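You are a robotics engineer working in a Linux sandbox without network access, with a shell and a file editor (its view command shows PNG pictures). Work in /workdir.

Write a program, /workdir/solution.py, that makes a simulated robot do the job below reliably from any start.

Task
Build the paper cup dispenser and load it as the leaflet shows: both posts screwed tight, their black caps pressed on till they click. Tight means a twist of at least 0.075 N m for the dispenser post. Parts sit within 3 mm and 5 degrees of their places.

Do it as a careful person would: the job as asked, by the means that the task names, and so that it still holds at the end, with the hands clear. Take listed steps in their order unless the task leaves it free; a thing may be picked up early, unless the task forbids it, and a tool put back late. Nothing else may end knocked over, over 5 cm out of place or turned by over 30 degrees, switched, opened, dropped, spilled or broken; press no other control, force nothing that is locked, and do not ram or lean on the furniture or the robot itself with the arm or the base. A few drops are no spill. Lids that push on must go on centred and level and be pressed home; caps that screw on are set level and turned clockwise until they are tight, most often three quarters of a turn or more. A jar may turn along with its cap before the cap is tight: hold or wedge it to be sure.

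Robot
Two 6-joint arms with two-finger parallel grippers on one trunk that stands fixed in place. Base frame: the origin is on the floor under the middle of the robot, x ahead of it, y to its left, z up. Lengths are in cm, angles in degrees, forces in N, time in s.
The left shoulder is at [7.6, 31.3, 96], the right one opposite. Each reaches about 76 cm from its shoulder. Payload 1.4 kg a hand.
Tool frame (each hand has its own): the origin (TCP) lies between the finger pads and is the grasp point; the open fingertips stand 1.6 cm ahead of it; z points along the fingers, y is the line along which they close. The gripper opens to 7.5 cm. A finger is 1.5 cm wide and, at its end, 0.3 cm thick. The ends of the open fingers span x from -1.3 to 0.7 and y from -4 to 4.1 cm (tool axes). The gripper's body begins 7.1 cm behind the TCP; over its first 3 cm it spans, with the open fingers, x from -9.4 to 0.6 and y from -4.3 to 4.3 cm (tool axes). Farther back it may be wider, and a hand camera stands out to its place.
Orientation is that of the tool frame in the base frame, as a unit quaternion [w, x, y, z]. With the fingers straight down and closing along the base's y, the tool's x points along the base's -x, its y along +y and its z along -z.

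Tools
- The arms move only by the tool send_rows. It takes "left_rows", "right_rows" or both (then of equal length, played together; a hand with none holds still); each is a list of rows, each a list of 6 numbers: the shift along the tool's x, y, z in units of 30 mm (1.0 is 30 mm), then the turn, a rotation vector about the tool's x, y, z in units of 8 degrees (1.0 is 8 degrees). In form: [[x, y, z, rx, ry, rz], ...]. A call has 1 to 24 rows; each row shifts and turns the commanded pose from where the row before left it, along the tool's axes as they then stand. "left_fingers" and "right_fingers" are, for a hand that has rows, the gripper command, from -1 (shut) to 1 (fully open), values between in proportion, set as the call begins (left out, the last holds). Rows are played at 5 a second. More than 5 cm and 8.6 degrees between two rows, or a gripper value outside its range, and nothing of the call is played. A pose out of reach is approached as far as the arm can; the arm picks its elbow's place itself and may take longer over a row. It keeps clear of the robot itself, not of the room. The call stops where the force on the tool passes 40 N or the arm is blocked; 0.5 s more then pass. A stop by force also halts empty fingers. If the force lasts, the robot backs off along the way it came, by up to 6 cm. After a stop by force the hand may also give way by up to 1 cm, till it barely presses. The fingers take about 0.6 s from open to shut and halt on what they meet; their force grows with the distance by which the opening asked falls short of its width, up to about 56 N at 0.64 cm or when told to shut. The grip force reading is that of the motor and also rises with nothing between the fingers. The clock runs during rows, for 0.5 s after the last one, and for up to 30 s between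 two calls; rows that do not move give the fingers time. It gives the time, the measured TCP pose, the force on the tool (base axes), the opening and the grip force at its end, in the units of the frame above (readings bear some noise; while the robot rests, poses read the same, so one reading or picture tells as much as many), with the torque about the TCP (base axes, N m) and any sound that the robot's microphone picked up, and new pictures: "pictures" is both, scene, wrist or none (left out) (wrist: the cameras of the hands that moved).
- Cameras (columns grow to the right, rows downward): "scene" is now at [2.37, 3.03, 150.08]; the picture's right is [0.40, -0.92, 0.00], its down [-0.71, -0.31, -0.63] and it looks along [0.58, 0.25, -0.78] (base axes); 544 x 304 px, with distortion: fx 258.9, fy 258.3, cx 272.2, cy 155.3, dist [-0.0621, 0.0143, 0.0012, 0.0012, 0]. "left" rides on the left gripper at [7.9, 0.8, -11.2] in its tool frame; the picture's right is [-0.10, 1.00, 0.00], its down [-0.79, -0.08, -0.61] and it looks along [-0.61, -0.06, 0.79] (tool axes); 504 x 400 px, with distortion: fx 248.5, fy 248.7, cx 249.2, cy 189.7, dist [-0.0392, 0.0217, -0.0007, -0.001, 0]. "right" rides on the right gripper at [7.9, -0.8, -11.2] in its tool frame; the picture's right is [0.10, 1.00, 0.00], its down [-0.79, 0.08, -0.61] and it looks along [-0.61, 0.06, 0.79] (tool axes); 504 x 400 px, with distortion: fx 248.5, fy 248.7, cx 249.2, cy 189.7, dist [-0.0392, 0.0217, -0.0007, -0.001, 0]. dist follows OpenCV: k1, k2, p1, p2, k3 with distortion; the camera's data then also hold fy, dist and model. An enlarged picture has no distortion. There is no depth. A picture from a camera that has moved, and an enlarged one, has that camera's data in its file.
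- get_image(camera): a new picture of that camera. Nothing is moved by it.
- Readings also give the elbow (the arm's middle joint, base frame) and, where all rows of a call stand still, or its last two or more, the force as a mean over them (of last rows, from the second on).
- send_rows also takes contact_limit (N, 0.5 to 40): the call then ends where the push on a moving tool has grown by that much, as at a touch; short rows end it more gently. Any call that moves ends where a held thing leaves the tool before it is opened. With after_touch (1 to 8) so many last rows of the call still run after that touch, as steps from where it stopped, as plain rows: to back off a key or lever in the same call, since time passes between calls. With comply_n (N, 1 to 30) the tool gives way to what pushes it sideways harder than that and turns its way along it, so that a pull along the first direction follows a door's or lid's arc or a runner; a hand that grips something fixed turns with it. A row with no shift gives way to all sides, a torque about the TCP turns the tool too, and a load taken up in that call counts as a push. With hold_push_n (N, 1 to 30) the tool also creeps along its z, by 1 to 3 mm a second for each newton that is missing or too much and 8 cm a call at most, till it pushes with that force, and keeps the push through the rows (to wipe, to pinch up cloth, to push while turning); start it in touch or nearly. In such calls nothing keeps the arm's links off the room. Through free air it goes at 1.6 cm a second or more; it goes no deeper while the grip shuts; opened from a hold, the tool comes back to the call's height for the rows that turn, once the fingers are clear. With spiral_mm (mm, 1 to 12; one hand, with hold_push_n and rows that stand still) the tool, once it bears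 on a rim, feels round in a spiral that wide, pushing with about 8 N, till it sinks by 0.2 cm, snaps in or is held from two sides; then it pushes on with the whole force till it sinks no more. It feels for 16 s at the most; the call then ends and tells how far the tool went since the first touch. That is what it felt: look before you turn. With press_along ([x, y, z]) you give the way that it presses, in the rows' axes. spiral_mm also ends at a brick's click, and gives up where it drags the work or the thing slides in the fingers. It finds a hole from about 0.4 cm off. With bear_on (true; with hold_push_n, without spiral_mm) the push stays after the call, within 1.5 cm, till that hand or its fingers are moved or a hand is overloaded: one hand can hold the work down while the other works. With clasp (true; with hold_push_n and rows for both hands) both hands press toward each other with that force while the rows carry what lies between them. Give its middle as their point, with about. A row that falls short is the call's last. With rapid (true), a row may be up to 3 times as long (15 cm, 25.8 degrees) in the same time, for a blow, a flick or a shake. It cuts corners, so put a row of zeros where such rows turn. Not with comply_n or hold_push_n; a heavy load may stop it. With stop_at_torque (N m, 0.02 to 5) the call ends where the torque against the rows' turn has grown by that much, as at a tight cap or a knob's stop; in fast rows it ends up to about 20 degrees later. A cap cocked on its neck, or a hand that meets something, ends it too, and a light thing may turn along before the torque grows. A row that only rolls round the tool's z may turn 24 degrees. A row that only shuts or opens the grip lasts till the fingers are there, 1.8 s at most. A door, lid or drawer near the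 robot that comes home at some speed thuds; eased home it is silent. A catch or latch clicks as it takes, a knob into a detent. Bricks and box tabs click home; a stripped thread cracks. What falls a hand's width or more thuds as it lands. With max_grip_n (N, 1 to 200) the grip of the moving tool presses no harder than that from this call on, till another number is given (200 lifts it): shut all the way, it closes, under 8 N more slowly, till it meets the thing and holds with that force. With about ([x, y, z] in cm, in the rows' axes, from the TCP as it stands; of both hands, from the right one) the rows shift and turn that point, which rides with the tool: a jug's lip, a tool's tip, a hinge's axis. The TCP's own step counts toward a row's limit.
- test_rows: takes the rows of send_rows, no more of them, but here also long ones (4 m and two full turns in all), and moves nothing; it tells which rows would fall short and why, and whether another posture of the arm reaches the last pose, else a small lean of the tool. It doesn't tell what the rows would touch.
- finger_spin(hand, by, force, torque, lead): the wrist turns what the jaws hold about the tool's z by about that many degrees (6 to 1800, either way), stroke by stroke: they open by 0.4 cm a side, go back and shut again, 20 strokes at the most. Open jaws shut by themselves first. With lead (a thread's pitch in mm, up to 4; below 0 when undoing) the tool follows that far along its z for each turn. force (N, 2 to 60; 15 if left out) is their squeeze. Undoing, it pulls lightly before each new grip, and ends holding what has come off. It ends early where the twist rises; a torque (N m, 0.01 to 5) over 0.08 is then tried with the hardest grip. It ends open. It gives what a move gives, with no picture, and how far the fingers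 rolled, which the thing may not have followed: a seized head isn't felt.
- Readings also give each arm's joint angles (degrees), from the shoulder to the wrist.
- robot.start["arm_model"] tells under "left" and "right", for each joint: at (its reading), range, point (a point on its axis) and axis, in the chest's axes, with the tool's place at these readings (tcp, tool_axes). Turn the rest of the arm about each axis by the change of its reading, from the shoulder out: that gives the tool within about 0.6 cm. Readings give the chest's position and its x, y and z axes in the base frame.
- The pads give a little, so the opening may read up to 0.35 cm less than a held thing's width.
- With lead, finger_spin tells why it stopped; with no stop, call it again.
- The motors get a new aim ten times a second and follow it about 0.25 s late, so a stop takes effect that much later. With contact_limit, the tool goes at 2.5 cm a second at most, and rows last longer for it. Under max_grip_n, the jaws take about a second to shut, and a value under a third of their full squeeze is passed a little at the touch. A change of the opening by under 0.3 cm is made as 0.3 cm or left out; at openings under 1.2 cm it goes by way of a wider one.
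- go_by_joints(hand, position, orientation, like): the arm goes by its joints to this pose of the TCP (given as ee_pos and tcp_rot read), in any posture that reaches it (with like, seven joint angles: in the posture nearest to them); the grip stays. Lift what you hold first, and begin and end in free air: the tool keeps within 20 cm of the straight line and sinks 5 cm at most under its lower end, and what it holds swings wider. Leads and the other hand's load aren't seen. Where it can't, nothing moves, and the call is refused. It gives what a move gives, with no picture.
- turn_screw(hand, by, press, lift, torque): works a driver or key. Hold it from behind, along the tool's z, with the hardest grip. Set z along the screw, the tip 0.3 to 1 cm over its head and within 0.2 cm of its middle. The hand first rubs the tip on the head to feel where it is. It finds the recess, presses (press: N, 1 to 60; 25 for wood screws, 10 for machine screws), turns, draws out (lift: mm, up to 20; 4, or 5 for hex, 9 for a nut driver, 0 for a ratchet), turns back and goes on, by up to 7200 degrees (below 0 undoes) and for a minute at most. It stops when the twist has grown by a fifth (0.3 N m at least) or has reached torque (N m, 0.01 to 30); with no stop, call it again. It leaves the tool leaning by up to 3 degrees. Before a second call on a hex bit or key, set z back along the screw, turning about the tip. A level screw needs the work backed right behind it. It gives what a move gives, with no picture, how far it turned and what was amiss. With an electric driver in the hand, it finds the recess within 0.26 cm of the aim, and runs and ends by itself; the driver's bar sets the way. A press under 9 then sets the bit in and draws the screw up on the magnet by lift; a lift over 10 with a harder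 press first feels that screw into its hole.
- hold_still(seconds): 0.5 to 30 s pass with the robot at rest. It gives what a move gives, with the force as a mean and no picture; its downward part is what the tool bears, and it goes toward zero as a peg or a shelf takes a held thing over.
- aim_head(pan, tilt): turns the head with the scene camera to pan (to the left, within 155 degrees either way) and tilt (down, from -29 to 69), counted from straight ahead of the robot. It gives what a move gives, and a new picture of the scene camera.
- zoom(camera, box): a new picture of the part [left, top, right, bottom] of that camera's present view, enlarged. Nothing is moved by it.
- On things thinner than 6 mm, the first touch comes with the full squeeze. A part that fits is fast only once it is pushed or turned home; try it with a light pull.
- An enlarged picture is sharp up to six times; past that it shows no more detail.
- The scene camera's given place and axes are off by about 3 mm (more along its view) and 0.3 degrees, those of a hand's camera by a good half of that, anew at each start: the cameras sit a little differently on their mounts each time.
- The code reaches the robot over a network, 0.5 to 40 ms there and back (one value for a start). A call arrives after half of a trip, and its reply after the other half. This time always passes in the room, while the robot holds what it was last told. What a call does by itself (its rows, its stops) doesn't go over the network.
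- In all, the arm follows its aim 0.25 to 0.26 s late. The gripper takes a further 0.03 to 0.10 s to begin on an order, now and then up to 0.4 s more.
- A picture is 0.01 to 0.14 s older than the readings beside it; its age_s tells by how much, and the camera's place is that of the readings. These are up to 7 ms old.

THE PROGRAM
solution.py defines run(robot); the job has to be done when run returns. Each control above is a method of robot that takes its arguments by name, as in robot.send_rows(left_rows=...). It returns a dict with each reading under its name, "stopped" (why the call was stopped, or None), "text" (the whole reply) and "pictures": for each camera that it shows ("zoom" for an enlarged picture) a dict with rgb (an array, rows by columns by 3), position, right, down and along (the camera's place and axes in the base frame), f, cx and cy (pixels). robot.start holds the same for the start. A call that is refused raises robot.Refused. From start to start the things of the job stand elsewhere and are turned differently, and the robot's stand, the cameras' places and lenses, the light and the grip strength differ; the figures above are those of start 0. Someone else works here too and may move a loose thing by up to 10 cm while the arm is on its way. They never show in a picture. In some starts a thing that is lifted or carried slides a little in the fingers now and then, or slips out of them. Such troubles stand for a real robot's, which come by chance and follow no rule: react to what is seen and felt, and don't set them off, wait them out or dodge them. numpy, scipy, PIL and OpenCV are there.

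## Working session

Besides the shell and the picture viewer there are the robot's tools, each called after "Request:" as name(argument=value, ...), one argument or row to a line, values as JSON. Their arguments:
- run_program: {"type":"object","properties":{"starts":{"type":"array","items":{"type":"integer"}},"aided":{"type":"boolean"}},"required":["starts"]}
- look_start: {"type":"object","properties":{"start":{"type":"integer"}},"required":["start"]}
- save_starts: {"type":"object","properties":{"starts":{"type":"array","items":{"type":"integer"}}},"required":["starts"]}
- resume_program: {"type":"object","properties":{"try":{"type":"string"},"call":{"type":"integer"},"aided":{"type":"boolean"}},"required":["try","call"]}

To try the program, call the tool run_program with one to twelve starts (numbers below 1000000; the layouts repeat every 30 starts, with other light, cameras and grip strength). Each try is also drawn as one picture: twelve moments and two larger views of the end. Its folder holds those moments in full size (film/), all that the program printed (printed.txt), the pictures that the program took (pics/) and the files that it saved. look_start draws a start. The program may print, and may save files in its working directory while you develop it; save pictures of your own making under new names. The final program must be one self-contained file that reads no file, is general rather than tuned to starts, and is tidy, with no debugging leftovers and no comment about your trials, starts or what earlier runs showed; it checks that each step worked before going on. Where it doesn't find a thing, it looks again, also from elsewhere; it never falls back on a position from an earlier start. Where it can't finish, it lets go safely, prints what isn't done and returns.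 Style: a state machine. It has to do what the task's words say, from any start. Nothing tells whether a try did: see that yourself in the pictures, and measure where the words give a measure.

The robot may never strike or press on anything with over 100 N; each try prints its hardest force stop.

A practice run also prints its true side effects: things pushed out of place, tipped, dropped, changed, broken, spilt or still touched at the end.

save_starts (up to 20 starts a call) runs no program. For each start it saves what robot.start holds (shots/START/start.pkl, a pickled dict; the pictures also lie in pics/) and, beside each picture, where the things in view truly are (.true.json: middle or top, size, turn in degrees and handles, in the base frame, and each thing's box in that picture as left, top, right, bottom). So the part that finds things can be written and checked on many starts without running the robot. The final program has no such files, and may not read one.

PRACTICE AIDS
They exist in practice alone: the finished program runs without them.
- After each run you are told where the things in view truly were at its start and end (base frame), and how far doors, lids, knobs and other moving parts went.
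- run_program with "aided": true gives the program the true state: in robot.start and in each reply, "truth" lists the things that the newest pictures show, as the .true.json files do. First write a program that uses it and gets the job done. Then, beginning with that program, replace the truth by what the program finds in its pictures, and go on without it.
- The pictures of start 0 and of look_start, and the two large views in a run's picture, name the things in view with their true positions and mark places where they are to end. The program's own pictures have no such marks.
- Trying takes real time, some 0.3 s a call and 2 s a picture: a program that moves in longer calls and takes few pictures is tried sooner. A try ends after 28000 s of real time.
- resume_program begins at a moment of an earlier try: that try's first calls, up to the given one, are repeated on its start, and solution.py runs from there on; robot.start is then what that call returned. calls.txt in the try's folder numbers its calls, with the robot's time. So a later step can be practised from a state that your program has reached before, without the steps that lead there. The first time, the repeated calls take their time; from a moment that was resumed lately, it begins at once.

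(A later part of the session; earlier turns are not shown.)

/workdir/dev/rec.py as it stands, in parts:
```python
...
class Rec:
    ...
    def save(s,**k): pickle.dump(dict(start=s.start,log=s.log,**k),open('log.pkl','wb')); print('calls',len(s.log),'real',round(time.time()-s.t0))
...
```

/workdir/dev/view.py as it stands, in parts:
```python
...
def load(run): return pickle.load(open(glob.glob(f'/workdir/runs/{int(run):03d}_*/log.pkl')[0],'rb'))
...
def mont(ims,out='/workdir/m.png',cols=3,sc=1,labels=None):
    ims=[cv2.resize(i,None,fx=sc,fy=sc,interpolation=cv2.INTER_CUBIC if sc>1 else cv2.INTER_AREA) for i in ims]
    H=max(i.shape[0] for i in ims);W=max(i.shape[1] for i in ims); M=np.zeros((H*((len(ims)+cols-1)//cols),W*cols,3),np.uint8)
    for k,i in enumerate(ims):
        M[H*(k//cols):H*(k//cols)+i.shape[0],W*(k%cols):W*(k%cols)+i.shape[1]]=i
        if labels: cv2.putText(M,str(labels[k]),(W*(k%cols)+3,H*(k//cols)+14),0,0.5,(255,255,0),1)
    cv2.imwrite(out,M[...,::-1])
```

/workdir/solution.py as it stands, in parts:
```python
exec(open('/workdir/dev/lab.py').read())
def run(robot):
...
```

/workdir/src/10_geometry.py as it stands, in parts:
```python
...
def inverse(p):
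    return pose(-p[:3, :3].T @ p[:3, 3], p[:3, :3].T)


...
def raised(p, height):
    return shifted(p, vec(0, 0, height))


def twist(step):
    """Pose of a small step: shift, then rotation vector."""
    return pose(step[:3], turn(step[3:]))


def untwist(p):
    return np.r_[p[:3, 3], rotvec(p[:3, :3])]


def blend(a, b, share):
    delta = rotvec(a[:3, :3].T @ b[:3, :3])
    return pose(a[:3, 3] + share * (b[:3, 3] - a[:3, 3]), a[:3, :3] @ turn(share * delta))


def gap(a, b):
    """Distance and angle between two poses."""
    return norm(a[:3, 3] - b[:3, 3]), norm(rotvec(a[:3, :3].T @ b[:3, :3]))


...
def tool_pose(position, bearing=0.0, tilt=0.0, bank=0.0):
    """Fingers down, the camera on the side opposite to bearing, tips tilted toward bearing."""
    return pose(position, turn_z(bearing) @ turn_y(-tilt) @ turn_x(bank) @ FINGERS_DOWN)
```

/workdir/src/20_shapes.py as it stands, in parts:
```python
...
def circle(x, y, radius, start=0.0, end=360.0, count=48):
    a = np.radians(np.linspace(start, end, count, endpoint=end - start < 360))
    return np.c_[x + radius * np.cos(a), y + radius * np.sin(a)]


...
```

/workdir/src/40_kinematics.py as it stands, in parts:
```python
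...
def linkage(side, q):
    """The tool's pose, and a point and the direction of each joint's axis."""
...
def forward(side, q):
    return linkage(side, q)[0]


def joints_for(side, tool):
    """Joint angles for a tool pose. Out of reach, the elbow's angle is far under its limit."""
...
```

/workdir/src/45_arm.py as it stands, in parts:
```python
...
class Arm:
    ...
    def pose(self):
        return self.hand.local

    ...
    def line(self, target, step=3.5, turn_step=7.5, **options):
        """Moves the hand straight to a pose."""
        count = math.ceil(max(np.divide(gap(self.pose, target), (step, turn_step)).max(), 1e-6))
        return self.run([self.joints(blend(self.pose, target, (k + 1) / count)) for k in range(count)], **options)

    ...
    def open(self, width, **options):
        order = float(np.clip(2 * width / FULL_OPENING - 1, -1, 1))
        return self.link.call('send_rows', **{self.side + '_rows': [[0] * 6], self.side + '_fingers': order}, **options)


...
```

```bash
cd /workdir; cat src/30_fit.py src/40_kinematics.py
```

```text
# ---------------------------------------------------------------- fitting shapes to pictures


class Picture:
    """An undistorted picture and the body of the camera that took it."""

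    def __init__(self, data, camera, blockers=()):
        self.rgb, self.f, self.centre = data['rgb'], data['f'], vec(data['cx'], data['cy']) - PIXEL_ORIGIN
        self.camera, self.blockers = camera, list(blockers)
        self.size = vec(self.rgb.shape[1], self.rgb.shape[0])
        level = max(float(np.percentile(self.rgb[::4, ::4], 75)), 40.0)
        self.smooth = cv2.GaussianBlur(np.sqrt((self.rgb.astype(np.float32) + 6) / level) * 100, (0, 0), 0.9)
        self.noise = 0.15 + float(np.median(norm(np.diff(self.smooth[::5], axis=1), axis=2)))

    def project(self, points):
        local = apply(inverse(self.camera.pose), points)
        return local[..., :2] / np.maximum(local[..., 2:], 0.5) * self.f + self.centre

    def ray(self, pixels):
        flat = (np.asarray(pixels, float) - self.centre) / self.f
        return np.concatenate([flat, np.ones_like(flat[..., :1])], -1) @ self.camera.pose[:3, :3].T

    def on_level(self, pixels, z):
        """Where the rays through these pixels meet the level z."""
        eye, ray = self.camera.position, self.ray(pixels)
        return eye + ray * ((z - eye[2]) / ray[..., 2:])

    def inside(self, pixels, border=3):
        return ((pixels > border) & (pixels < self.size - 1 - border)).all(-1)

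    def sample(self, image, pixels):
        pixels = pixels.astype(np.float32)
        return cv2.remap(image, pixels[..., 0], pixels[..., 1], cv2.INTER_LINEAR, borderMode=cv2.BORDER_REPLICATE)


class Outline:
    """The edge points of one body that one picture should show."""

    def __init__(self, picture, body, others=(), pitch=7.0):
        self.picture, self.body = picture, body
        place, camera = body.pose, picture.camera.pose
        eye = camera[:3, 3]
        middle = apply(place, (body.shape[0].low + body.shape[0].high) / 2)
        spacing = np.clip(pitch * norm(middle - eye) / picture.f, 0.08, 1.5)
        curves = [c for solid in body.shape for c in solid.edges(apply(inverse(place), eye), spacing)]
        points = apply(place, np.vstack([c[0] for c in curves]))
        tangents = np.vstack([c[1] for c in curves]) @ place[:3, :3].T
        keep = np.flatnonzero(picture.inside(picture.project(points)) & ((points - eye) @ camera[:3, 2] > 2))
        keep = keep[~body.hides(points[keep], eye, -0.03)]
        for other in others:
            if other is not body:
                keep = keep[~other.hides(points[keep], eye, -0.03)]
        for other in picture.blockers:
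            keep = keep[~other.hides(points[keep], eye, other.margin)]
        self.curve = np.concatenate([np.full(len(c[0]), i) for i, c in enumerate(curves)])[keep]
        self.points, tangents = points[keep], tangents[keep]
        self.pixels = picture.project(self.points)
        along = picture.project(self.points + 0.01 * tangents / norm(tangents, axis=1)[:, None]) - self.pixels
        self.along = along / np.maximum(norm(along, axis=1), 1e-9)[:, None]
        self.across = self.along[:, ::-1] * (1, -1)
        local = apply(inverse(camera), self.points)
        self.scale = picture.f / local[:, 2]
        pull = np.c_[self.across, -(self.across * local[:, :2]).sum(1) / local[:, 2]]
        self.pull = (pull * self.scale[:, None]) @ camera[:3, :3].T

    def __len__(self):
        return len(self.points)

    def jacobian(self, body):
        """Pixels that each point moves across its edge for a step of the body, in the body's axes."""
        sign = int(self.body.rides_on(body)) - int(self.picture.camera.rides_on(body))
        place = body.pose
        moment = np.radians(np.cross(self.points - place[:3, 3], self.pull))
        return sign * np.c_[self.pull @ place[:3, :3], moment @ place[:3, :3]]

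    def strength(self, reach):
        """Edge strength, from 0 to 1, at whole pixel steps across each point."""
        steps = np.arange(-reach - 1, reach + 2)[None, :, None]
        grid = self.pixels[:, None] + steps * self.across[:, None]
        rows = [self.picture.sample(self.picture.smooth, grid + k * self.along[:, None]) for k in (-2.5, 0, 2.5)]
        mean = (rows[0] + rows[1] + rows[2]) / 3
        slope = norm(mean[:, 2:] - mean[:, :-2], axis=2) / 2
        slope = np.maximum(slope - norm(rows[2] - rows[0], axis=2)[:, 1:-1] / 8, 0)
        return slope * self.picture.inside(grid[:, 1:-1], 1) / self.picture.noise

    def candidates(self, reach, count):
        """Offsets and weights of the strongest edges across each point."""
        slope = self.strength(reach)
        left, mid, right = slope[:, :-2], slope[:, 1:-1], slope[:, 2:]
        peaks = np.where((mid > left) & (mid >= right), mid, 0)
        best = np.argsort(-peaks, axis=1)[:, :count]
        left, mid, right, peaks = (np.take_along_axis(a, best, 1) for a in (left, mid, right, peaks))
        fine = np.clip(0.5 * (right - left) / np.maximum(2 * mid - left - right, 1e-6), -0.5, 0.5)
        peaks = np.maximum(peaks - 0.7, 0)
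        return best + 1 - reach + fine, peaks / (peaks + 2.0)


def coarse_search(jacobian, start, offsets, weights, reach):
    """Looks, by sampling, for the step that puts most points on edges."""
    rng = np.random.default_rng(0)
    thin = slice(None, None, 1 + len(jacobian) // 500)
    jacobian, offsets, weights = jacobian[thin].astype(np.float32), offsets[thin], weights[thin]
    steps = np.arange(-reach, reach + 1)
    rows = np.arange(len(jacobian)) * len(steps)
    seeds, spread, blur = -start[None], 1.15, max(reach / 9, 1.5)
    for count, kept in ((4000, 24), (2400, 12), (1500, 6), (1200, 1)):
        table = (weights[..., None] * np.exp(-0.5 * ((steps - offsets[..., None]) / blur) ** 2)).max(1)
        table = table - 0.5 * table.mean(1, keepdims=True)
        table[:, [0, -1]] = 0
        trials = seeds[np.arange(count) % len(seeds)] + spread * rng.standard_normal((count, len(start)))
        trials[:len(seeds)] = seeds
        moves = np.clip(np.rint(trials.astype(np.float32) @ jacobian.T).astype(int) + reach, 0, 2 * reach)
        score = table.ravel()[moves + rows].mean(1) - 0.002 * ((trials + start) ** 2).sum(1)
        seeds = trials[np.argsort(-score)[:kept]]
        spread, blur = spread * 0.36, max(blur * 0.62, 1.2)
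    return seeds[0]


class Fit:
    """Moves the loose bodies until the edges of the parts lie on the edges in the pictures.

    loose gives for each body how far it may be off: six standard deviations in its own axes,
    or a square root of their covariance.
    """

    def __init__(self, pictures, parts, loose, others=(), search=True):
        self.pictures, self.parts, self.others = pictures, parts, list(parts) + [o for o in others if o not in parts]
        self.roots = {b: np.diag(s)[:, np.asarray(s) > 0] if np.ndim(s) == 1 else s for b, s in loose.items()}
        self.priors = {body: body.local.copy() for body in loose}
        self.state = np.zeros(sum(root.shape[1] for root in self.roots.values()))
        self.covariance = np.eye(len(self.state))
        self.outlines, self.support = [], np.zeros(0)
        for reach in ([None] if search else []) + [9, 5]:
            self.improve(reach)

    def improve(self, reach):
        outlines = [Outline(picture, part, self.others) for picture in self.pictures for part in self.parts]
        self.outlines = outlines = [o for o in outlines if len(o) > 3]
        if not outlines:
            return
        jacobian = np.vstack([np.hstack([o.jacobian(b) @ root for b, root in self.roots.items()]) for o in outlines])
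        search = reach is None
        if search:
            reach = int(np.clip(2.8 * np.percentile(norm(jacobian, axis=1), 85), 9, 110))
        found = [o.candidates(reach, 3 + reach // 9) for o in outlines]
        offsets, weights = np.vstack([f[0] for f in found]), np.vstack([f[1] for f in found])
        scale = np.concatenate([o.scale for o in outlines])
        step = coarse_search(jacobian, self.state, offsets, weights, reach) if search else 0 * self.state
        floor = 0.6 + 0.012 * scale
        for width in np.geomspace(max(reach / 22, 2.5) if reach > 5 else 1.2, 0.5, 9):
            spread = np.hypot(floor, width)
            miss = offsets - (jacobian @ step)[:, None]
            share = weights * np.exp(-0.5 * (miss / spread[:, None]) ** 2)
            self.support = share.max(1)
            share /= share.sum(1, keepdims=True) + 0.12
            trust = share.sum(1) / spread ** 2 * 0.4
            normal = (jacobian.T * trust) @ jacobian + np.eye(len(step))
            push = jacobian.T @ ((share * miss).sum(1) / spread ** 2 * 0.4) - self.state - step
            step = step + np.linalg.solve(normal, push)
        self.state, self.covariance = self.state + step, np.linalg.inv(normal)
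        for body, root, part in self.blocks():
            body.local = self.priors[body] @ twist(root @ self.state[part])

    def blocks(self):
        first = 0
        for body, root in self.roots.items():
            yield body, root, slice(first, first + root.shape[1])
            first += root.shape[1]

    def spread(self, body):
        """The covariance that is left of a loose body's pose."""
        return next(root @ self.covariance[part, part] @ root.T for b, root, part in self.blocks() if b is body)

    def match(self, body=None):
        """Mean support, from 0 to 1, that the pictures give to a part's edges, and how many points show."""
        if not self.outlines:
            return 0.0, 0
        mine = np.concatenate([np.full(len(o), body in (None, o.body)) for o in self.outlines])
        return (float(self.support[mine].mean()) if mine.any() else 0.0), int(mine.sum())

    def undo(self):
        for body, prior in self.priors.items():
            body.local = prior
# ---------------------------------------------------------------- arm kinematics
# Joints, alike for both arms: swivel, shoulder, elbow, wrist pitch, wrist yaw, roll.
# All functions take single values or stacks of them.

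ARM_BASE = {'left': vec(6, 30, 96), 'right': vec(6, -30, 96)}
SHOULDER_OUT, UPPER_ARM, FOREARM, WRIST_LINK, WRIST_TO_TCP = 2.0, 26.4, vec(24.5, 0, 6), 7.4, vec(-4.4, 0, -16.63)
JOINT_LOW, JOINT_HIGH = vec(-100, -45, 22, -88, -88, -118), vec(100, 118, 165, 88, 88, 118)


def about(axis, angle):
    c, s = np.cos(np.radians(angle)), np.sin(np.radians(angle))
    i, j = (axis + 1) % 3, (axis + 2) % 3
    out = np.zeros(np.shape(angle) + (3, 3))
    out[..., axis, axis], out[..., i, i], out[..., j, j], out[..., i, j], out[..., j, i] = 1, c, c, -s, s
    return out


def linkage(side, q):
    """The tool's pose, and a point and the direction of each joint's axis."""
    swivel = about(2, q[..., 0])
    pitch = swivel @ about(1, q[..., 1] + q[..., 2] + q[..., 3] - 180)
    rolled = pitch @ about(0, q[..., 4]) @ about(2, q[..., 5])
    shoulder = ARM_BASE[side] + SHOULDER_OUT * swivel[..., 0]
    elbow = shoulder + UPPER_ARM * (swivel @ about(1, q[..., 1]))[..., 2]
    wrist = elbow + swivel @ about(1, q[..., 1] + q[..., 2] - 90) @ FOREARM
    cross = wrist - WRIST_LINK * pitch[..., 2]
    tool = np.zeros(q.shape[:-1] + (4, 4))
    tool[..., :3, :3], tool[..., :3, 3], tool[..., 3, 3] = rolled @ FINGERS_DOWN, cross + rolled @ WRIST_TO_TCP, 1
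    points = np.stack([0 * cross + ARM_BASE[side], shoulder, elbow, wrist, cross, cross], -2)
    axes = np.stack([swivel[..., 2]] + 3 * [swivel[..., 1]] + [pitch[..., 0], rolled[..., 2]], -2)
    return tool, points, axes


def forward(side, q):
    return linkage(side, q)[0]


def joints_for(side, tool):
    """Joint angles for a tool pose. Out of reach, the elbow's angle is far under its limit."""
    rolled = tool[..., :3, :3] @ FINGERS_DOWN
    cross = tool[..., :3, 3] - rolled @ WRIST_TO_TCP - ARM_BASE[side]
    swivel = np.degrees(np.arctan2(cross[..., 1], cross[..., 0]))
    local = about(2, -swivel) @ rolled
    yaw = -np.degrees(np.arcsin(np.clip(local[..., 1, 2], -1, 1)))
    pitch = np.arctan2(local[..., 0, 2], local[..., 2, 2])
    roll = np.degrees(np.arctan2(local[..., 1, 0], local[..., 1, 1]))
    out = np.hypot(cross[..., 0], cross[..., 1]) - SHOULDER_OUT + WRIST_LINK * np.sin(pitch)
    up = cross[..., 2] + WRIST_LINK * np.cos(pitch)
    length = norm(FOREARM)
    cosine = (out ** 2 + up ** 2 - UPPER_ARM ** 2 - length ** 2) / (2 * UPPER_ARM * length)
    bend = np.arccos(np.clip(cosine, -1, 1))
    shoulder = np.degrees(np.arctan2(out, up) - np.arctan2(length * np.sin(bend), UPPER_ARM + length * np.cos(bend)))
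    elbow = np.degrees(bend + math.atan2(FOREARM[2], FOREARM[0]))
    wrist = np.degrees(pitch) + 180 - shoulder - elbow
    return np.stack([swivel, shoulder, elbow - 100 * np.maximum(cosine - 1, 0), wrist, yaw, roll], -1)


def joint_room(q):
    """Degrees from the nearest joint limit."""
    return np.minimum(q - JOINT_LOW, JOINT_HIGH - q).min(-1)


def screws(tool, points, axes):
    """Steps of the tool, in its own axes, for a degree of turn about each of some lines."""
    return np.c_[np.radians(np.cross(axes, tool[:3, 3] - points)) @ tool[:3, :3], axes @ tool[:3, :3]].T


class PoseError:
    """A Kalman filter for how far the hand truly is from where the motors say.

    Its terms are joint offsets, sag under gravity, shifts of base and tool, the joints' play, and a
    remainder that holds only near the present posture.
    """
    LOCAL = vec(0.09, 0.09, 0.09, 0.2, 0.2, 0.2)
    SPREAD = np.r_[0.5, 1.0, 1.0, 2.0, 2.0, 1.2, 0.15, 0.15, 1.2, 1.2, 0.8, 0.8, 0.8, 1.2, 1.2, 1.0,
                   0.15, 0.15, 0.15, 0.3, 0.3, 0.3, 0.08, 0.05, 0.05, 0.05, 0.08, 0.08, LOCAL]

    def __init__(self, side):
        self.side, self.mean, self.covariance = side, np.zeros(len(self.SPREAD)), np.diag(self.SPREAD ** 2)
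        self.mean[22] = -0.17
        for swivel, shoulder in itertools.product((-35, 35), (15, 50)):
            basis = self.basis(vec(swivel, shoulder, 110 - shoulder, 50, 0, 0), np.zeros(6))[:3]
            gain = self.covariance @ basis.T @ np.linalg.inv(basis @ self.covariance @ basis.T + 0.4 * np.eye(3))
            self.covariance = self.covariance - gain @ basis @ self.covariance

    def basis(self, q, play):
        tool, points, axes = linkage(self.side, q)
        joints = screws(tool, points, axes)
        masses = np.vstack([points[2], points[3], apply(tool, (-4.4, 0, -12))])
        load = [sum(np.cross(axes[j], m - points[j])[2] for m in masses[first:]) * 0.09
                for j, first in ((1, 0), (2, 1), (3, 2), (4, 2))]
        shifts = np.vstack([tool[:3, :3].T, np.zeros((3, 3))])
        tilts = screws(tool, np.tile(points[0], (3, 1)), np.eye(3))
        return np.hstack([joints, joints[:, 1:5] * load, shifts, tilts, np.eye(6), joints * play, np.eye(6)])

    def error(self, q, play):
        return twist(self.basis(q, play) @ self.mean)

    def travel(self, degrees):
        """The local remainder fades as the joints move."""
        keep = np.r_[np.ones(len(self.mean) - 6), np.full(6, math.exp(-degrees / 40))]
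        self.mean = self.mean * keep
        self.covariance = self.covariance * np.outer(keep, keep)
        self.covariance[-6:, -6:] += np.diag(self.LOCAL ** 2 * max(1 - keep[-1] ** 2, 0.02))

    def uncertainty(self, q, play):
        basis = self.basis(q, play)
        return basis @ self.covariance @ basis.T

    def learn(self, q, play, step, left):
        """Takes in that the hand was found a step from where it was expected, with this covariance left."""
        before = self.uncertainty(q, play)
        gain = self.covariance @ self.basis(q, play).T @ np.linalg.inv(before)
        self.mean = self.mean + gain @ step
        self.covariance = self.covariance - gain @ (before - left) @ gain.T * 0.97
```

```bash
cd /workdir; cat src/45_arm.py dev/dims.py dev/lab.py dev/rec.py dev/view.py
```

```text
# ---------------------------------------------------------------- the arms

FULL_OPENING = 7.5
STICTION = vec(0.22, 0.6, 0.52, 0.38, 0.42, 0.38)  # degrees by which a moving joint trails its command
LEVER = vec(42, 45, 35, 24, 17, 5)
PLAY = 0.2
CAMERA_MOUNT = {side: pose((7.9, 0.8 * sign, -11.27), turn_y(-37.6) @ turn_x(3.45 * sign) @ turn_z(90 + 4.45 * sign))
                for side, sign in (('left', 1), ('right', -1))}


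def finger_shape(sign):
    def section(z, x, thickness):
        return [(a, sign * y, z) for a in (x, 0.7) for y in (0, thickness)]

    return [Hull(section(1.6, 0, 0.17) + section(-1.2, -2.8, 0.66)),
            Hull(section(-1.2, -2.8, 0.66) + section(-4.5, -8.3, 2.0) + section(-6.3, -9, 2.6) + section(-7.3, -9, 2.3))]


PALM = [box((-9.4, 0.7), (-4.3, 4.3), (-10.1, -6.5)), box((-7.6, -1.2), (-3.2, 3.2), (-20, -10))]


class Arm:
    """One arm. Poses given to it and read from it are true ones, as far as they are known."""

    def __init__(self, link, side):
        self.link, self.side = link, side
        self.errors = PoseError(side)
        self.hand = Body(side + ' hand', pose(), PALM)
        self.camera = Body(side + ' camera', CAMERA_MOUNT[side].copy(), parent=self.hand)
        self.fingers = [Body('finger', pose(), finger_shape(sign), self.hand) for sign in (-1, 1)]
        for body in [self.hand] + self.fingers:
            body.margin = 0.25
        self.q = None
        self.lag, self.play = np.zeros(6), np.zeros(6)
        self.held = None

    @property
    def pose(self):
        return self.hand.local

    def take_readings(self, reply):
        w, x, y, z = reply[self.side + '_tcp_rot']
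        self.read = pose(reply[self.side + '_ee_pos'], Rotation.from_quat((x, y, z, w)).as_matrix())
        self.opening, self.force = reply[self.side + '_gripper_width'], vec(*reply[self.side + '_wrist_force'])
        self.squeeze = reply[self.side + '_grasp_force']
        q = joints_for(self.side, self.read)
        if self.q is not None:
            moved = q - self.q
            self.play = np.clip(self.play + moved / PLAY, -1, 1)
            self.lag = np.clip(self.lag - moved / STICTION, -1, 1)
            if np.abs(moved).max() > 0.25:
                self.errors.travel(norm(moved))
        self.q = q
        for finger, sign in zip(self.fingers, (-1, 1)):
            finger.local = pose((0, sign * self.opening / 2, 0))
        self.update_pose()

    def update_pose(self):
        self.hand.local = self.read @ self.errors.error(self.q, self.play)

    def joints(self, target):
        """The joint readings at which the hand truly has this pose."""
        q, play = joints_for(self.side, target), self.play
        for _ in range(3):
            q = joints_for(self.side, target @ inverse(self.errors.error(q, play)))
            play = np.clip(self.play + (q - self.q) / PLAY, -1, 1)
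        return q

    def run(self, path, overcome=1.0, **options):
        """Plays a list of joint angles, a row each, leading every joint by its stiction."""
        command, before, lag, play = forward(self.side, self.q + STICTION * self.lag), self.q, self.lag, self.play
        rows, states = [], []
        for q in path:
            push = np.clip((q - before) * LEVER / 1.2, -1, 1) * overcome
            lag = np.where(push > 0, lag + push * (1 - lag), lag + push * (1 + lag))
            goal = forward(self.side, q + STICTION * lag)
            count = math.ceil(max(np.divide(gap(command, goal), (4.9, 8.4)).max(), 1e-6))
            for target in [blend(command, goal, (k + 1) / count) for k in range(count)]:
                rows.append((untwist(inverse(command) @ target) / (3, 3, 3, 8, 8, 8)).tolist())
                command = target
                states.append((q, lag, q - before))
            before = q
        reply = None
        for first in range(0, len(rows), 24):
            start = self.q
            reply = self.link.call('send_rows', **{self.side + '_rows': rows[first:first + 24]}, **options)
            aim, lag, last = states[min(first + 23, len(rows) - 1)]
            if reply['stopped']:
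                self.lag = np.zeros(6)
                break
            self.lag = np.where(np.abs(self.q - start) > 0.15, np.where(np.abs(lag) > 0.5, np.sign(lag), lag),
                                np.clip(lag + (aim - self.q) / STICTION, -1, 1))
            self.play = np.where(np.abs(last) > 2.5 * PLAY, np.sign(last), self.play)
            self.update_pose()
        return reply

    def line(self, target, step=3.5, turn_step=7.5, **options):
        """Moves the hand straight to a pose."""
        count = math.ceil(max(np.divide(gap(self.pose, target), (step, turn_step)).max(), 1e-6))
        return self.run([self.joints(blend(self.pose, target, (k + 1) / count)) for k in range(count)], **options)

    def miss(self, target, point=(0, 0, 0)):
        return apply(target, point) - apply(self.pose, point)

    def settle(self, target, point=(0, 0, 0), tolerance=0.05, tries=6):
        """Nudges the joints until a point of the hand is where the target pose has it."""
        for _ in range(tries):
            if norm(self.miss(target, point)) < tolerance and gap(self.pose, target)[1] < 0.8:
                return True
            self.run([self.joints(target)], overcome=0.85)
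        return norm(self.miss(target, point)) < tolerance

    def open(self, width, **options):
        order = float(np.clip(2 * width / FULL_OPENING - 1, -1, 1))
        return self.link.call('send_rows', **{self.side + '_rows': [[0] * 6], self.side + '_fingers': order}, **options)


class Link:
    """The robot, with the newest readings handed on to the arms."""

    def __init__(self, robot):
        self.robot = robot
        self.arms = {side: Arm(self, side) for side in ARM_BASE}
        self.lenses = dict(robot.start['pictures'])
        self.head = Body('scene camera', camera_pose(self.lenses['scene']))
        self.hand_on(robot.start)

    def call(self, name, **arguments):
        reply = getattr(self.robot, name)(**arguments)
        self.hand_on(reply)
        return reply

    def hand_on(self, reply):
        if 'left_ee_pos' in reply:
            for arm in self.arms.values():
                arm.take_readings(reply)

    def camera(self, name):
        return self.head if name == 'scene' else self.arms[name].camera

    def picture(self, name, points=None, border=1.0):
        """A picture from a camera: the whole view, or enlarged to some points and a border round them."""
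        lens, camera = self.lenses[name], self.camera(name)
        full = vec(*lens['rgb'].shape[1::-1])
        middle, size = full / 2, full
        if points is not None:
            local = apply(inverse(camera.pose), points)
            flat = local[:, :2] / np.maximum(local[:, 2:], 2)
            square = np.minimum((flat ** 2).sum(1, keepdims=True), 2)
            pixels = flat * (1 + lens['dist'][0] * square + lens['dist'][1] * square ** 2) * lens['f']
            pixels = np.clip(pixels + (lens['cx'], lens['cy']), 0, full)
            span = np.ptp(pixels, axis=0) + 2 * border * lens['f'] / max(local[:, 2].mean(), 2)
            size = full * np.clip((span / full).max(), 1 / 6, 1)
            middle = np.clip((pixels.min(0) + pixels.max(0)) / 2, size / 2, full - size / 2)
        reply = self.call('zoom', camera=name, box=np.r_[middle - size / 2, middle + size / 2].tolist())
        blockers = [body for arm in self.arms.values() for body in [arm.hand] + arm.fingers]
        return Picture(reply['pictures']['zoom'], camera, blockers)


def camera_pose(data):
    u, _, v = np.linalg.svd(np.stack([data['right'], data['down'], data['along']], 1))
    return pose(data['position'], u @ v)
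PIXEL_ORIGIN=0.5
D=dict(ear=1.3,ring=3.6,span=5.2,plate=0.8,bbore=2.6,bhole=0.7,wbore=2.8,whole=0.47,fl=15.2,fw=9.6,fr=2.0,ft=1.2,sr=0.3,sh=2.3,
 c_o=3.05,c_i=2.8,c_s=2.55,c_b=2.3,c_h=2.2,c_z=0.8,c_seat=1.2,c_it=2.8,
 t_o=2.75,t_i=2.58,t_h=10.,p0=0.9,p1=0.6,p2=0.4,pz0=7.0,pz1=16.6,pz2=18.6,
 k_r=0.85,k_z=1.6,k_t=0.5,k_h=2.0,l_r=2.75,l_s=2.5,l_z0=0.7,l_z1=1.0,l_k=0.85,l_h=2.8,l_kz=1.8,l_n=0.6,l_c=1.3,
 u_r=2.42,u_z=4.3,u_h=11.2,u_b=1.65,u_t=2.25,u_i=2.2,b_l=27.,b_w=22.,b_h=0.8)
def shapes():
    d=type('o',(),D)
    stud=lambda x: Lathe([(0,d.ft),(d.sr,d.ft),(d.sr,d.sh-0.08),(0,d.sh)],at=(x,0))
    return {
 'foot':[Slab(rounded_rectangle(d.fl,d.fw,d.fr),[],0,d.ft),stud(d.span),stud(-d.span)],
 'blue':ring_plate(d.bbore,d.bhole),'white':ring_plate(d.wbore,d.whole),
 'collar':[Lathe([(d.c_b,0),(d.c_s,0),(d.c_s,d.c_z),(d.c_o,d.c_z),(d.c_o,d.c_h),(d.c_it,d.c_h),(d.c_i,d.c_seat),(d.c_b,d.c_seat)])],
 'tube':[Lathe([(d.t_i,0),(d.t_o,0),(d.t_o,d.t_h),(d.t_i,d.t_h)],edges=(1,2),clear=True)],
 'post':[Lathe([(0,0),(d.p0,0),(d.p0,d.pz0),(d.p1,d.pz0),(d.p1,d.pz1),(d.p2,d.pz1),(d.p2,d.pz2),(0,d.pz2)])],
 'cap':[Lathe([(0,0),(d.k_r,0),(d.k_r,d.k_z),(d.k_t,d.k_h),(0,d.k_h)])],
 'lid':[Lathe([(0,0),(d.l_s,0),(d.l_s,d.l_z0),(d.l_r,d.l_z0),(d.l_r,d.l_z1),(d.l_n,d.l_c),(d.l_n,d.l_kz),(d.l_k,d.l_kz),(d.l_k,d.l_h),(0,d.l_h)],edges=(1,3,4,7,8))],
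 'cups':[Lathe([(0,0),(d.u_b,0),(d.u_t,d.u_z),(d.u_r,d.u_z),(d.u_r,d.u_h),(d.u_i,d.u_h),(1.6,7),(0,7)],edges=(1,3,4,5))],
 'board':[Slab(rounded_rectangle(d.b_w,d.b_l,0.2),[],0,d.b_h)]}
def finger(side):
    def section(z,x0,thick): return [(x,side*y,z) for x in (x0,0.7) for y in (0,thick)]
    return [Hull(section(1.6,0,0.17)+section(-1.2,-2.8,0.66)),Hull(section(-1.2,-2.8,0.66)+section(-4.5,-8.3,2.0)+section(-6.3,-9,2.6)+section(-7.3,-9,2.3))]
FING={s:finger(s) for s in (-1,1)}
PALM=[box((-9.4,0.7),(-4.3,4.3),(-10.1,-6.5)),box((-7.6,-1.2),(-3.2,3.2),(-20,-10))]
def handbodies(T,w,campose):
    hand=Body('hand',T,PALM); cam=Body('cam',inverse(T)@campose,parent=hand)
    bl=[hand]+[Body('f',pose((0,s*w/2,0)),FING[s],hand) for s in (-1,1)]
    for b in bl: b.margin=0.3
    return hand,cam,bl
import sys,glob; sys.path.insert(0,'/workdir/dev')
from view import *
import base as B
from rec import *
for f in ['src/00_head.py','src/10_geometry.py','src/20_shapes.py','src/30_fit.py','src/40_kinematics.py','src/45_arm.py','dev/dims.py']: exec(open('/workdir/'+f).read())
np.set_printoptions(precision=2,suppress=True,linewidth=170)
KEY={'foot':'foot','blue':'blue','white':'white','collar':'collar','tube':'tube','cup stack':'cups','lid':'lid','dispenser post':'post','cap':'cap','board':'board'}
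def bodies(truth,S):
    out=[]
    for t in truth:
        k=[v for a,v in KEY.items() if a in t['name']]
        if not k: continue
        k=k[-1]; out.append(Body(k,pose([*t['centre'][:2],t['foot_top_z'][0]],turn_z(t['yaw'])),S[k]))
    return out
def draw(pic,parts,others=(),sc=1,gam=0.7):
    im=cv2.resize((255*(pic.rgb/255.)**gam).astype(np.uint8),None,fx=sc,fy=sc,interpolation=cv2.INTER_CUBIC)
    for b in parts:
        o=Outline(pic,b,list(parts)+list(others),pitch=5)
        for u in (o.pixels+0.5)*sc-0.5: cv2.circle(im,(int(round(u[0])),int(round(u[1]))),0 if sc<2 else 1,(255,40,40),-1)
    return im
import pickle,time
class Rec:
    def __init__(s,robot): s.robot=robot; s.start=robot.start; s.Refused=robot.Refused; s.log=[]; s.tag=''; s.truth=robot.start.get('truth'); s.last=robot.start; s.t0=time.time()
    def __getattr__(s,name):
        def f(**k):
            r=getattr(s.robot,name)(**k)
            if 'time_s' in r: s.last=r
            if r.get('truth'): s.truth=r['truth']
            s.log.append(dict(name=name,tag=s.tag,args=k,reply=r,state={a:b for a,b in s.last.items() if a not in('pictures','truth')}))
            return r
        return f
    def save(s,**k): pickle.dump(dict(start=s.start,log=s.log,**k),open('log.pkl','wb')); print('calls',len(s.log),'real',round(time.time()-s.t0))
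def extra(r):
    known=('left_ee','right_ee','left_tcp','right_tcp','left_wrist','right_wrist','left_torque','right_torque','left_grip','right_grip','left_grasp','right_grasp','left_joint','right_joint','left_elbow','right_elbow','chest','head pan','time_s','left joints allow','right joints allow','left_mean','right_mean')
    return [l for l in r['text'].split('\n') if not l.startswith(known)]
import sys,pickle,glob,cv2,numpy as np
def load(run): return pickle.load(open(glob.glob(f'/workdir/runs/{int(run):03d}_*/log.pkl')[0],'rb'))
def pics(L,pred=lambda t:True):
    return [(i,e['tag'],p) for i,e in enumerate(L['log']) for c,p in e['reply'].get('pictures',{}).items() if pred(e['tag'])]
def mont(ims,out='/workdir/m.png',cols=3,sc=1,labels=None):
    ims=[cv2.resize(i,None,fx=sc,fy=sc,interpolation=cv2.INTER_CUBIC if sc>1 else cv2.INTER_AREA) for i in ims]
    H=max(i.shape[0] for i in ims);W=max(i.shape[1] for i in ims); M=np.zeros((H*((len(ims)+cols-1)//cols),W*cols,3),np.uint8)
    for k,i in enumerate(ims):
        M[H*(k//cols):H*(k//cols)+i.shape[0],W*(k%cols):W*(k%cols)+i.shape[1]]=i
        if labels: cv2.putText(M,str(labels[k]),(W*(k%cols)+3,H*(k//cols)+14),0,0.5,(255,255,0),1)
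    cv2.imwrite(out,M[...,::-1])
```

View /workdir/start0/pics/000_scene.png

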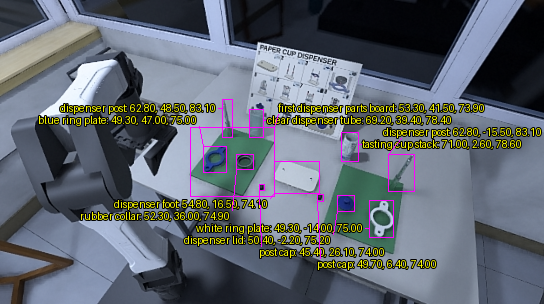

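```bash
cd /workdir; ls runs/007_start13 runs/007_start13/* | head -60; cat shots/13/pics/*scene*.true.json | head -80; ls shots/13 shots/13/pics
```

```text
runs/007_start13/calls.txt
runs/007_start13/film.png
runs/007_start13/fine.pkl
runs/007_start13/log.pkl
runs/007_start13/printed.txt
runs/007_start13/solution.py

runs/007_start13:
calls.txt
film
film.png
fine.pkl
log.pkl
pics
printed.txt
solution.py

runs/007_start13/film:
00_0s.png
01_7s.png
02_18s.png
03_24s.png
04_34s.png
05_40s.png
06_50s.png
07_56s.png
08_67s.png
09_72s.png
10_83s.png
11_84s.png

runs/007_start13/pics:
000_left.json
000_left.png
000_right.json
000_right.png
000_scene.json
000_scene.png
003_zoom.json
003_zoom.png
006_zoom.json
006_zoom.png
008_zoom.json
008_zoom.png
011_zoom.json
011_zoom.png
013_zoom.json
013_zoom.png
014_zoom.json
014_zoom.png
022_zoom.json
022_zoom.png
029_zoom.json
029_zoom.png
033_zoom.json
033_zoom.png
041_zoom.json
041_zoom.png
048_zoom.json
048_zoom.png
{"time_s": 0.0, "things": [{"name": "dispenser foot", "centre": [49.5, 2.9, 74.1], "size": [15.2, 9.6, 2.3], "yaw": -78.0, "tilt": 0, "foot_top_z": [73.0, 75.3], "box": [258, 150, 307, 180]}, {"name": "blue ring plate", "centre": [44.3, 37.0, 75.0], "size": [13.0, 7.2, 0.8], "yaw": 0.0, "tilt": 0, "foot_top_z": [74.6, 75.4], "box": [162, 148, 185, 183]}, {"name": "rubber collar", "centre": [47.3, 26.0, 74.9], "size": [6.1, 6.1, 2.2], "yaw": -90.0, "tilt": 0, "foot_top_z": [73.8, 76.0], "box": [200, 151, 219, 169]}, {"name": "clear dispenser tube", "centre": [64.7, 34.3, 78.0], "size": [5.5, 5.5, 10.0], "yaw": -90.0, "tilt": 0, "foot_top_z": [73.0, 83.0], "box": [185, 95, 208, 127]}, {"name": "white ring plate", "centre": [44.3, -24.0, 75.0], "size": [13.0, 7.2, 0.8], "yaw": 0.0, "tilt": 0, "foot_top_z": [74.6, 75.4], "box":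 [356, 167, 381, 206]}, {"name": "tasting cup stack", "centre": [70.8, -15.1, 78.6], "size": [4.9, 4.9, 11.2], "yaw": 122.0, "tilt": 0, "foot_top_z": [73.0, 84.2], "box": [332, 94, 351, 125]}, {"name": "dispenser lid", "centre": [45.3, -15.5, 75.2], "size": [5.5, 5.5, 2.8], "yaw": 104.0, "tilt": 0, "foot_top_z": [73.8, 76.6], "box": [331, 173, 347, 188]}, {"name": "dispenser post", "centre": [57.8, 38.5, 83.1], "size": [1.8, 1.8, 18.6], "yaw": -90.0, "tilt": 0, "foot_top_z": [73.8, 92.4], "box": [165, 94, 186, 135]}, {"name": "dispenser post", "centre": [57.8, -25.5, 83.1], "size": [1.8, 1.8, 18.6], "yaw": -90.0, "tilt": 0, "foot_top_z": [73.8, 92.4]}, {"name": "post cap", "centre": [42.4, 16.2, 74.0], "size": [1.7, 1.7, 2.0], "yaw": -153.0, "tilt": 0, "foot_top_z": [73.0, 75.0], "box": [235, 175, 240, 182]}, {"name": "post cap", "centre": [35.4, -12.0, 74.8], "size": [1.7, 1.7, 2.0], "yaw": 56.0, "tilt": 0, "foot_top_z": [73.8, 75.8], "box": [325, 205, 332, 213]}, {"name": "first dispenser parts board", "centre": [48.3, 31.5, 73.9], "size": [22.0, 27.0, 1.9], "yaw": -90.0, "tilt": 0, "foot_top_z": [73.0, 74.9], "box": [149, 124, 236, 201]}, {"name": "second dispenser parts board", "centre": [48.3, -18.5, 73.9], "size": [22.0, 27.0, 1.9], "yaw": -90.0, "tilt": 0, "foot_top_z": [73.0, 74.9], "box": [312, 138, 389, 220]}]}shots/13:
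pics
start.pkl

shots/13/pics:
000_left.json
000_left.png
000_left.true.json
000_right.json
000_right.png
000_right.true.json
000_scene.json
000_scene.png
000_scene.true.json
```

```bash
cd /workdir; cat > t.py <<'E'
exec(open('/workdir/dev/lab.py').read())
def rd(r,s='left'):
    w,x,y,z=r[s+'_tcp_rot']; return pose(r[s+'_ee_pos'],Rotation.from_quat((x,y,z,w)).as_matrix())
import matplotlib; matplotlib.use('Agg'); import matplotlib.pyplot as plt
fig,ax=plt.subplots(2,3,figsize=(13,7))
for run in (6,7):
    L=load(run); C=rd(L['start']); X=[];Y=[]
    for e in L['log']:
        if e['name']=='send_rows' and 'left_rows' in e['args']:
            for r in e['args']['left_rows']: C=C@twist(np.array(r)*(3,3,3,8,8,8))
            r=e['reply']; T=rd(r); q=joints_for('left',T); qc=joints_for('left',C)
            tool,p,a=linkage('left',q); F=np.array(r['left_wrist_force']); M=np.array(r['left_torque'])
            tau=[a[j]@(M+np.cross((tool[:3,3]-p[j])/100,F)) for j in range(6)]
            X.append(qc-q);Y.append(tau)
    X=np.array(X);Y=np.array(Y)
    for j in range(6): ax.flat[j].plot(X[:,j],Y[:,j],'.',ms=3); print(run,j,np.polyfit(np.radians(X[:,j]),Y[:,j],1))
plt.tight_layout(); plt.savefig('m.png',dpi=80)
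print(L['log'][20]['reply']['text'])
E
python3 t.py
```

```text
Traceback (most recent call last):
  File "/workdir/t.py", line 4, in <module>
    import matplotlib; matplotlib.use('Agg'); import matplotlib.pyplot as plt
    ^^^^^^^^^^^^^^^^^
ModuleNotFoundError: No module named 'matplotlib'
```

View /workdir/m.png

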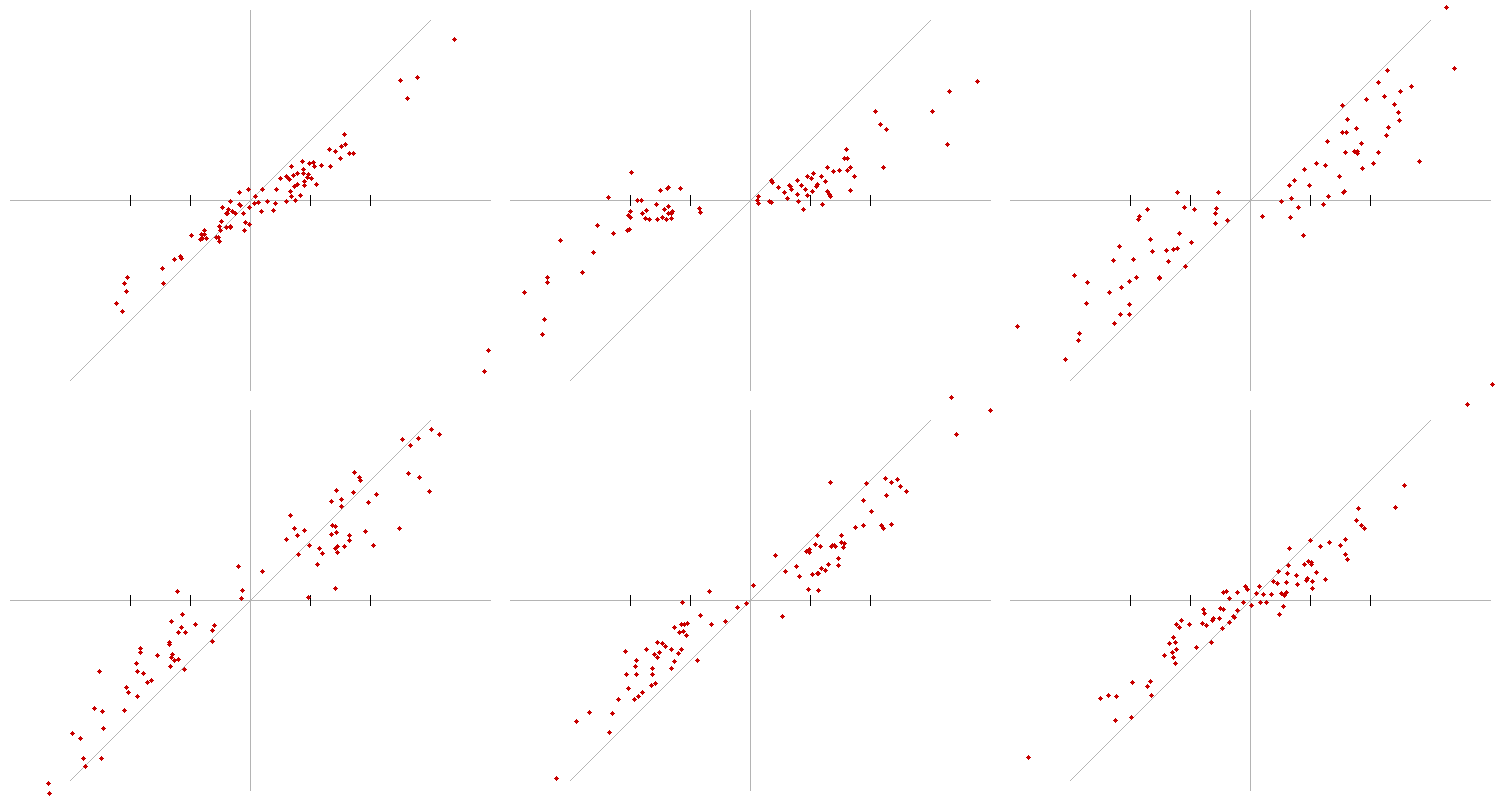

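```bash
cd /workdir; cat >> dev/view.py <<'E'
def plot(series,size=(400,280),title='',lines=False,equal=False):
    W,H=size; im=np.full((H,W,3),255,np.uint8); cols=[(200,0,0),(0,0,220),(0,150,0),(200,120,0),(150,0,150),(0,150,150),(0,0,0)]
    A=np.vstack([np.c_[x,y] for x,y in series]); lo,hi=A.min(0),A.max(0); sp=np.maximum(hi-lo,1e-6)
    if equal: s=max(sp[0]/W,sp[1]/H); mid=(lo+hi)/2; sp=np.array([W,H])*s; lo=mid-sp/2; hi=mid+sp/2
    lo=lo-0.06*sp; sp=sp*1.12; P=lambda x,y:(int((x-lo[0])/sp[0]*W),int(H-(y-lo[1])/sp[1]*H))
    for ax in (0,1):
        st=10**np.floor(np.log10(sp[ax]/3)); st*=5 if sp[ax]/st>18 else 2 if sp[ax]/st>8 else 1
        for v in np.arange(np.ceil(lo[ax]/st),(lo[ax]+sp[ax])/st)*st:
            a,b=(P(v,lo[1]),P(v,lo[1]+sp[1])) if ax==0 else (P(lo[0],v),P(lo[0]+sp[0],v))
            cv2.line(im,a,b,(120,)*3 if abs(v)<1e-9 else (225,)*3); cv2.putText(im,'%g'%round(v,4),(a[0]+2,a[1]-3),0,0.35,(60,60,60))
    for k,(x,y) in enumerate(series):
        p=[P(a,b) for a,b in zip(x,y)]
        for i,u in enumerate(p):
            cv2.circle(im,u,2,cols[k%7],-1)
            if lines and i: cv2.line(im,p[i-1],u,cols[k%7])
    cv2.putText(im,title,(40,14),0,0.45,(0,0,0)); cv2.rectangle(im,(0,0),(W-1,H-1),(0,0,0)); return im
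E
cat > t.py <<'E'
exec(open('/workdir/dev/lab.py').read())
def rd(r,s='left'):
    w,x,y,z=r[s+'_tcp_rot']; return pose(r[s+'_ee_pos'],Rotation.from_quat((x,y,z,w)).as_matrix())
ser=[[] for _ in range(6)]
for run in (6,7):
    L=load(run); C=rd(L['start']); X=[];Y=[]
    for e in L['log']:
        if e['name']=='send_rows' and 'left_rows' in e['args']:
            for r in e['args']['left_rows']: C=C@twist(np.array(r)*(3,3,3,8,8,8))
            r=e['reply']; T=rd(r); q=joints_for('left',T); qc=joints_for('left',C)
            tool,p,a=linkage('left',q); F=np.array(r['left_wrist_force']); M=np.array(r['left_torque'])
            tau=[a[j]@(M+np.cross((tool[:3,3]-p[j])/100,F)) for j in range(6)]
            X.append(qc-q);Y.append(tau)
    X=np.array(X);Y=np.array(Y)
    for j in range(6): ser[j].append((X[:,j],Y[:,j])); print(run,j,np.polyfit(np.radians(X[:,j]),Y[:,j],1))
mont([plot(s) for s in ser])
print(L['log'][20]['reply']['text'])
E
python3 t.py
```

```text
6 0 [-45.98  -0.  ]
6 1 [-5.82  0.07]
6 2 [-69.72   0.3 ]
6 3 [15.41  0.27]
6 4 [12.21 -0.01]
6 5 [-9.68  0.02]
7 0 [-45.9    0.04]
7 1 [2.65 0.19]
7 2 [-91.72   0.3 ]
7 3 [30.57  0.2 ]
7 4 [-4.04 -0.01]
7 5 [-6.56  0.01]
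time_s: 19.9
left_ee_pos: [44.79, 6.82, 81.17]
left_tcp_rot: [0.148, 0.335, 0.929, -0.059]
left_wrist_force: [-4.5, 1.8, 0.4]
left_torque: [-0.04, 0.0, 0.06]
left_gripper_width: 7.5
left_grasp_force: 0.1
left_joint angles: [30.4, 40.3, 0.0, 88.7, 33.1, 86.5, -8.7]
left_elbow: [22.5, 20.31, 116.09]
right_ee_pos: [24.84, -45.43, 98.89]
right_tcp_rot: [-0.002, 0.001, 1.0, -0.007]
right_wrist_force: [-1.6, 2.0, -1.0]
right_torque: [-0.06, 0.05, -0.04]
right_gripper_width: 7.5
right_grasp_force: 0.1
right_joint angles: [-33.2, 1.3, 0.0, 101.3, 77.1, 90.8, -33.1]
right_elbow: [8.19, -31.41, 122.4]
left joints allow a turn about the tool's z of: [110.0, -130.0]
chest position: [-0.0, 0.01, 95.99]
chest axes: [[1.0, 0.0, 0.0], [0.0, 1.0, 0.0], [0.0, 0.0, 1.0]]
head pan, tilt: [6.6, 56.2]
```

View /workdir/m.png

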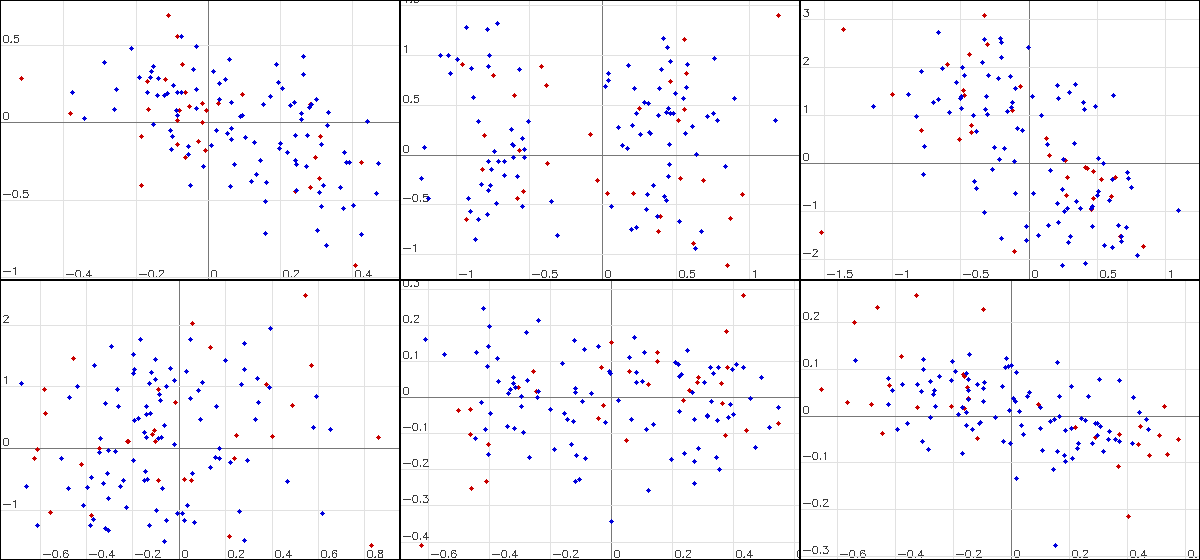

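```bash
cd /workdir; cat > solution.py <<'E'
exec(open('/workdir/dev/lab.py').read())
def run(robot):
    R=Rec(robot)
    try: go(R)
    finally: R.save()
def rd(r,s='left'):
    w,x,y,z=r[s+'_tcp_rot']; return pose(r[s+'_ee_pos'],Rotation.from_quat((x,y,z,w)).as_matrix())
def go(R):
    st={'C':rd(R.start)}; data=[]
    def play(Ts,tag,**k):
        rows=[]
        for T in Ts:
            n=math.ceil(max(np.divide(gap(st['C'],T),(4,7.5)).max(),1e-6)); C0=st['C']
            for i in range(n):
                X=blend(C0,T,(i+1)/n); rows.append((untwist(inverse(st['C'])@X)/(3,3,3,8,8,8)).tolist()); st['C']=X
        r=R.send_rows(left_rows=rows,**k); M=rd(r)
        data.append((tag,joints_for('left',st['C']),joints_for('left',M),st['C'].copy(),M,r['left_wrist_force'],r['stopped'])); return r
    T0=tool_pose([46,10,88],-30,25); q0=joints_for('left',T0)
    play([T0],'go',left_fingers=-1)
    F=lambda q:forward('left',q)
    for s,n in((0.1,14),(0.3,6)):
        for k in list(range(1,n+1))+list(range(n-1,-n-1,-1))+list(range(-n+1,1)): play([F(q0+s*k)],'stair%g'%s)
    rng=np.random.default_rng(1)
    for name,amps in (('d8',np.linspace(2,0.2,8)),('d16',np.linspace(2,0.1,16)),('d8x2',np.repeat(np.linspace(1.0,0.15,8),2))):
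        for i in range(10):
            play([F(q0+rng.choice([-2,2],6))],'off')
            sg=[(-1)**(k//(2 if 'x2' in name else 1)) for k in range(len(amps))]
            play([F(q0+a*s) for a,s in zip(amps,sg)]+[T0],name)
    for i in range(10):
        play([F(q0+rng.choice([-2,2],6))],'off'); play([T0],'jump')
    for i in range(10):
        d=rng.choice([-2,2],6); play([F(q0+d)],'off'); play([F(q0+d*(1-k/6)**2) for k in range(1,7)],'ramp')
    T1=tool_pose([38,6,77],-30,15); play([raised(T1,6),T1],'go')
    for k in range(1,16):
        r=play([raised(T1,-0.5*k)],'press')
        if r['stopped'] or r['left_wrist_force'][2]>28: break
    play([raised(T1,5)],'go')
    pickle.dump(data,open('fine.pkl','wb'))
E
```

```text
(no output)
```

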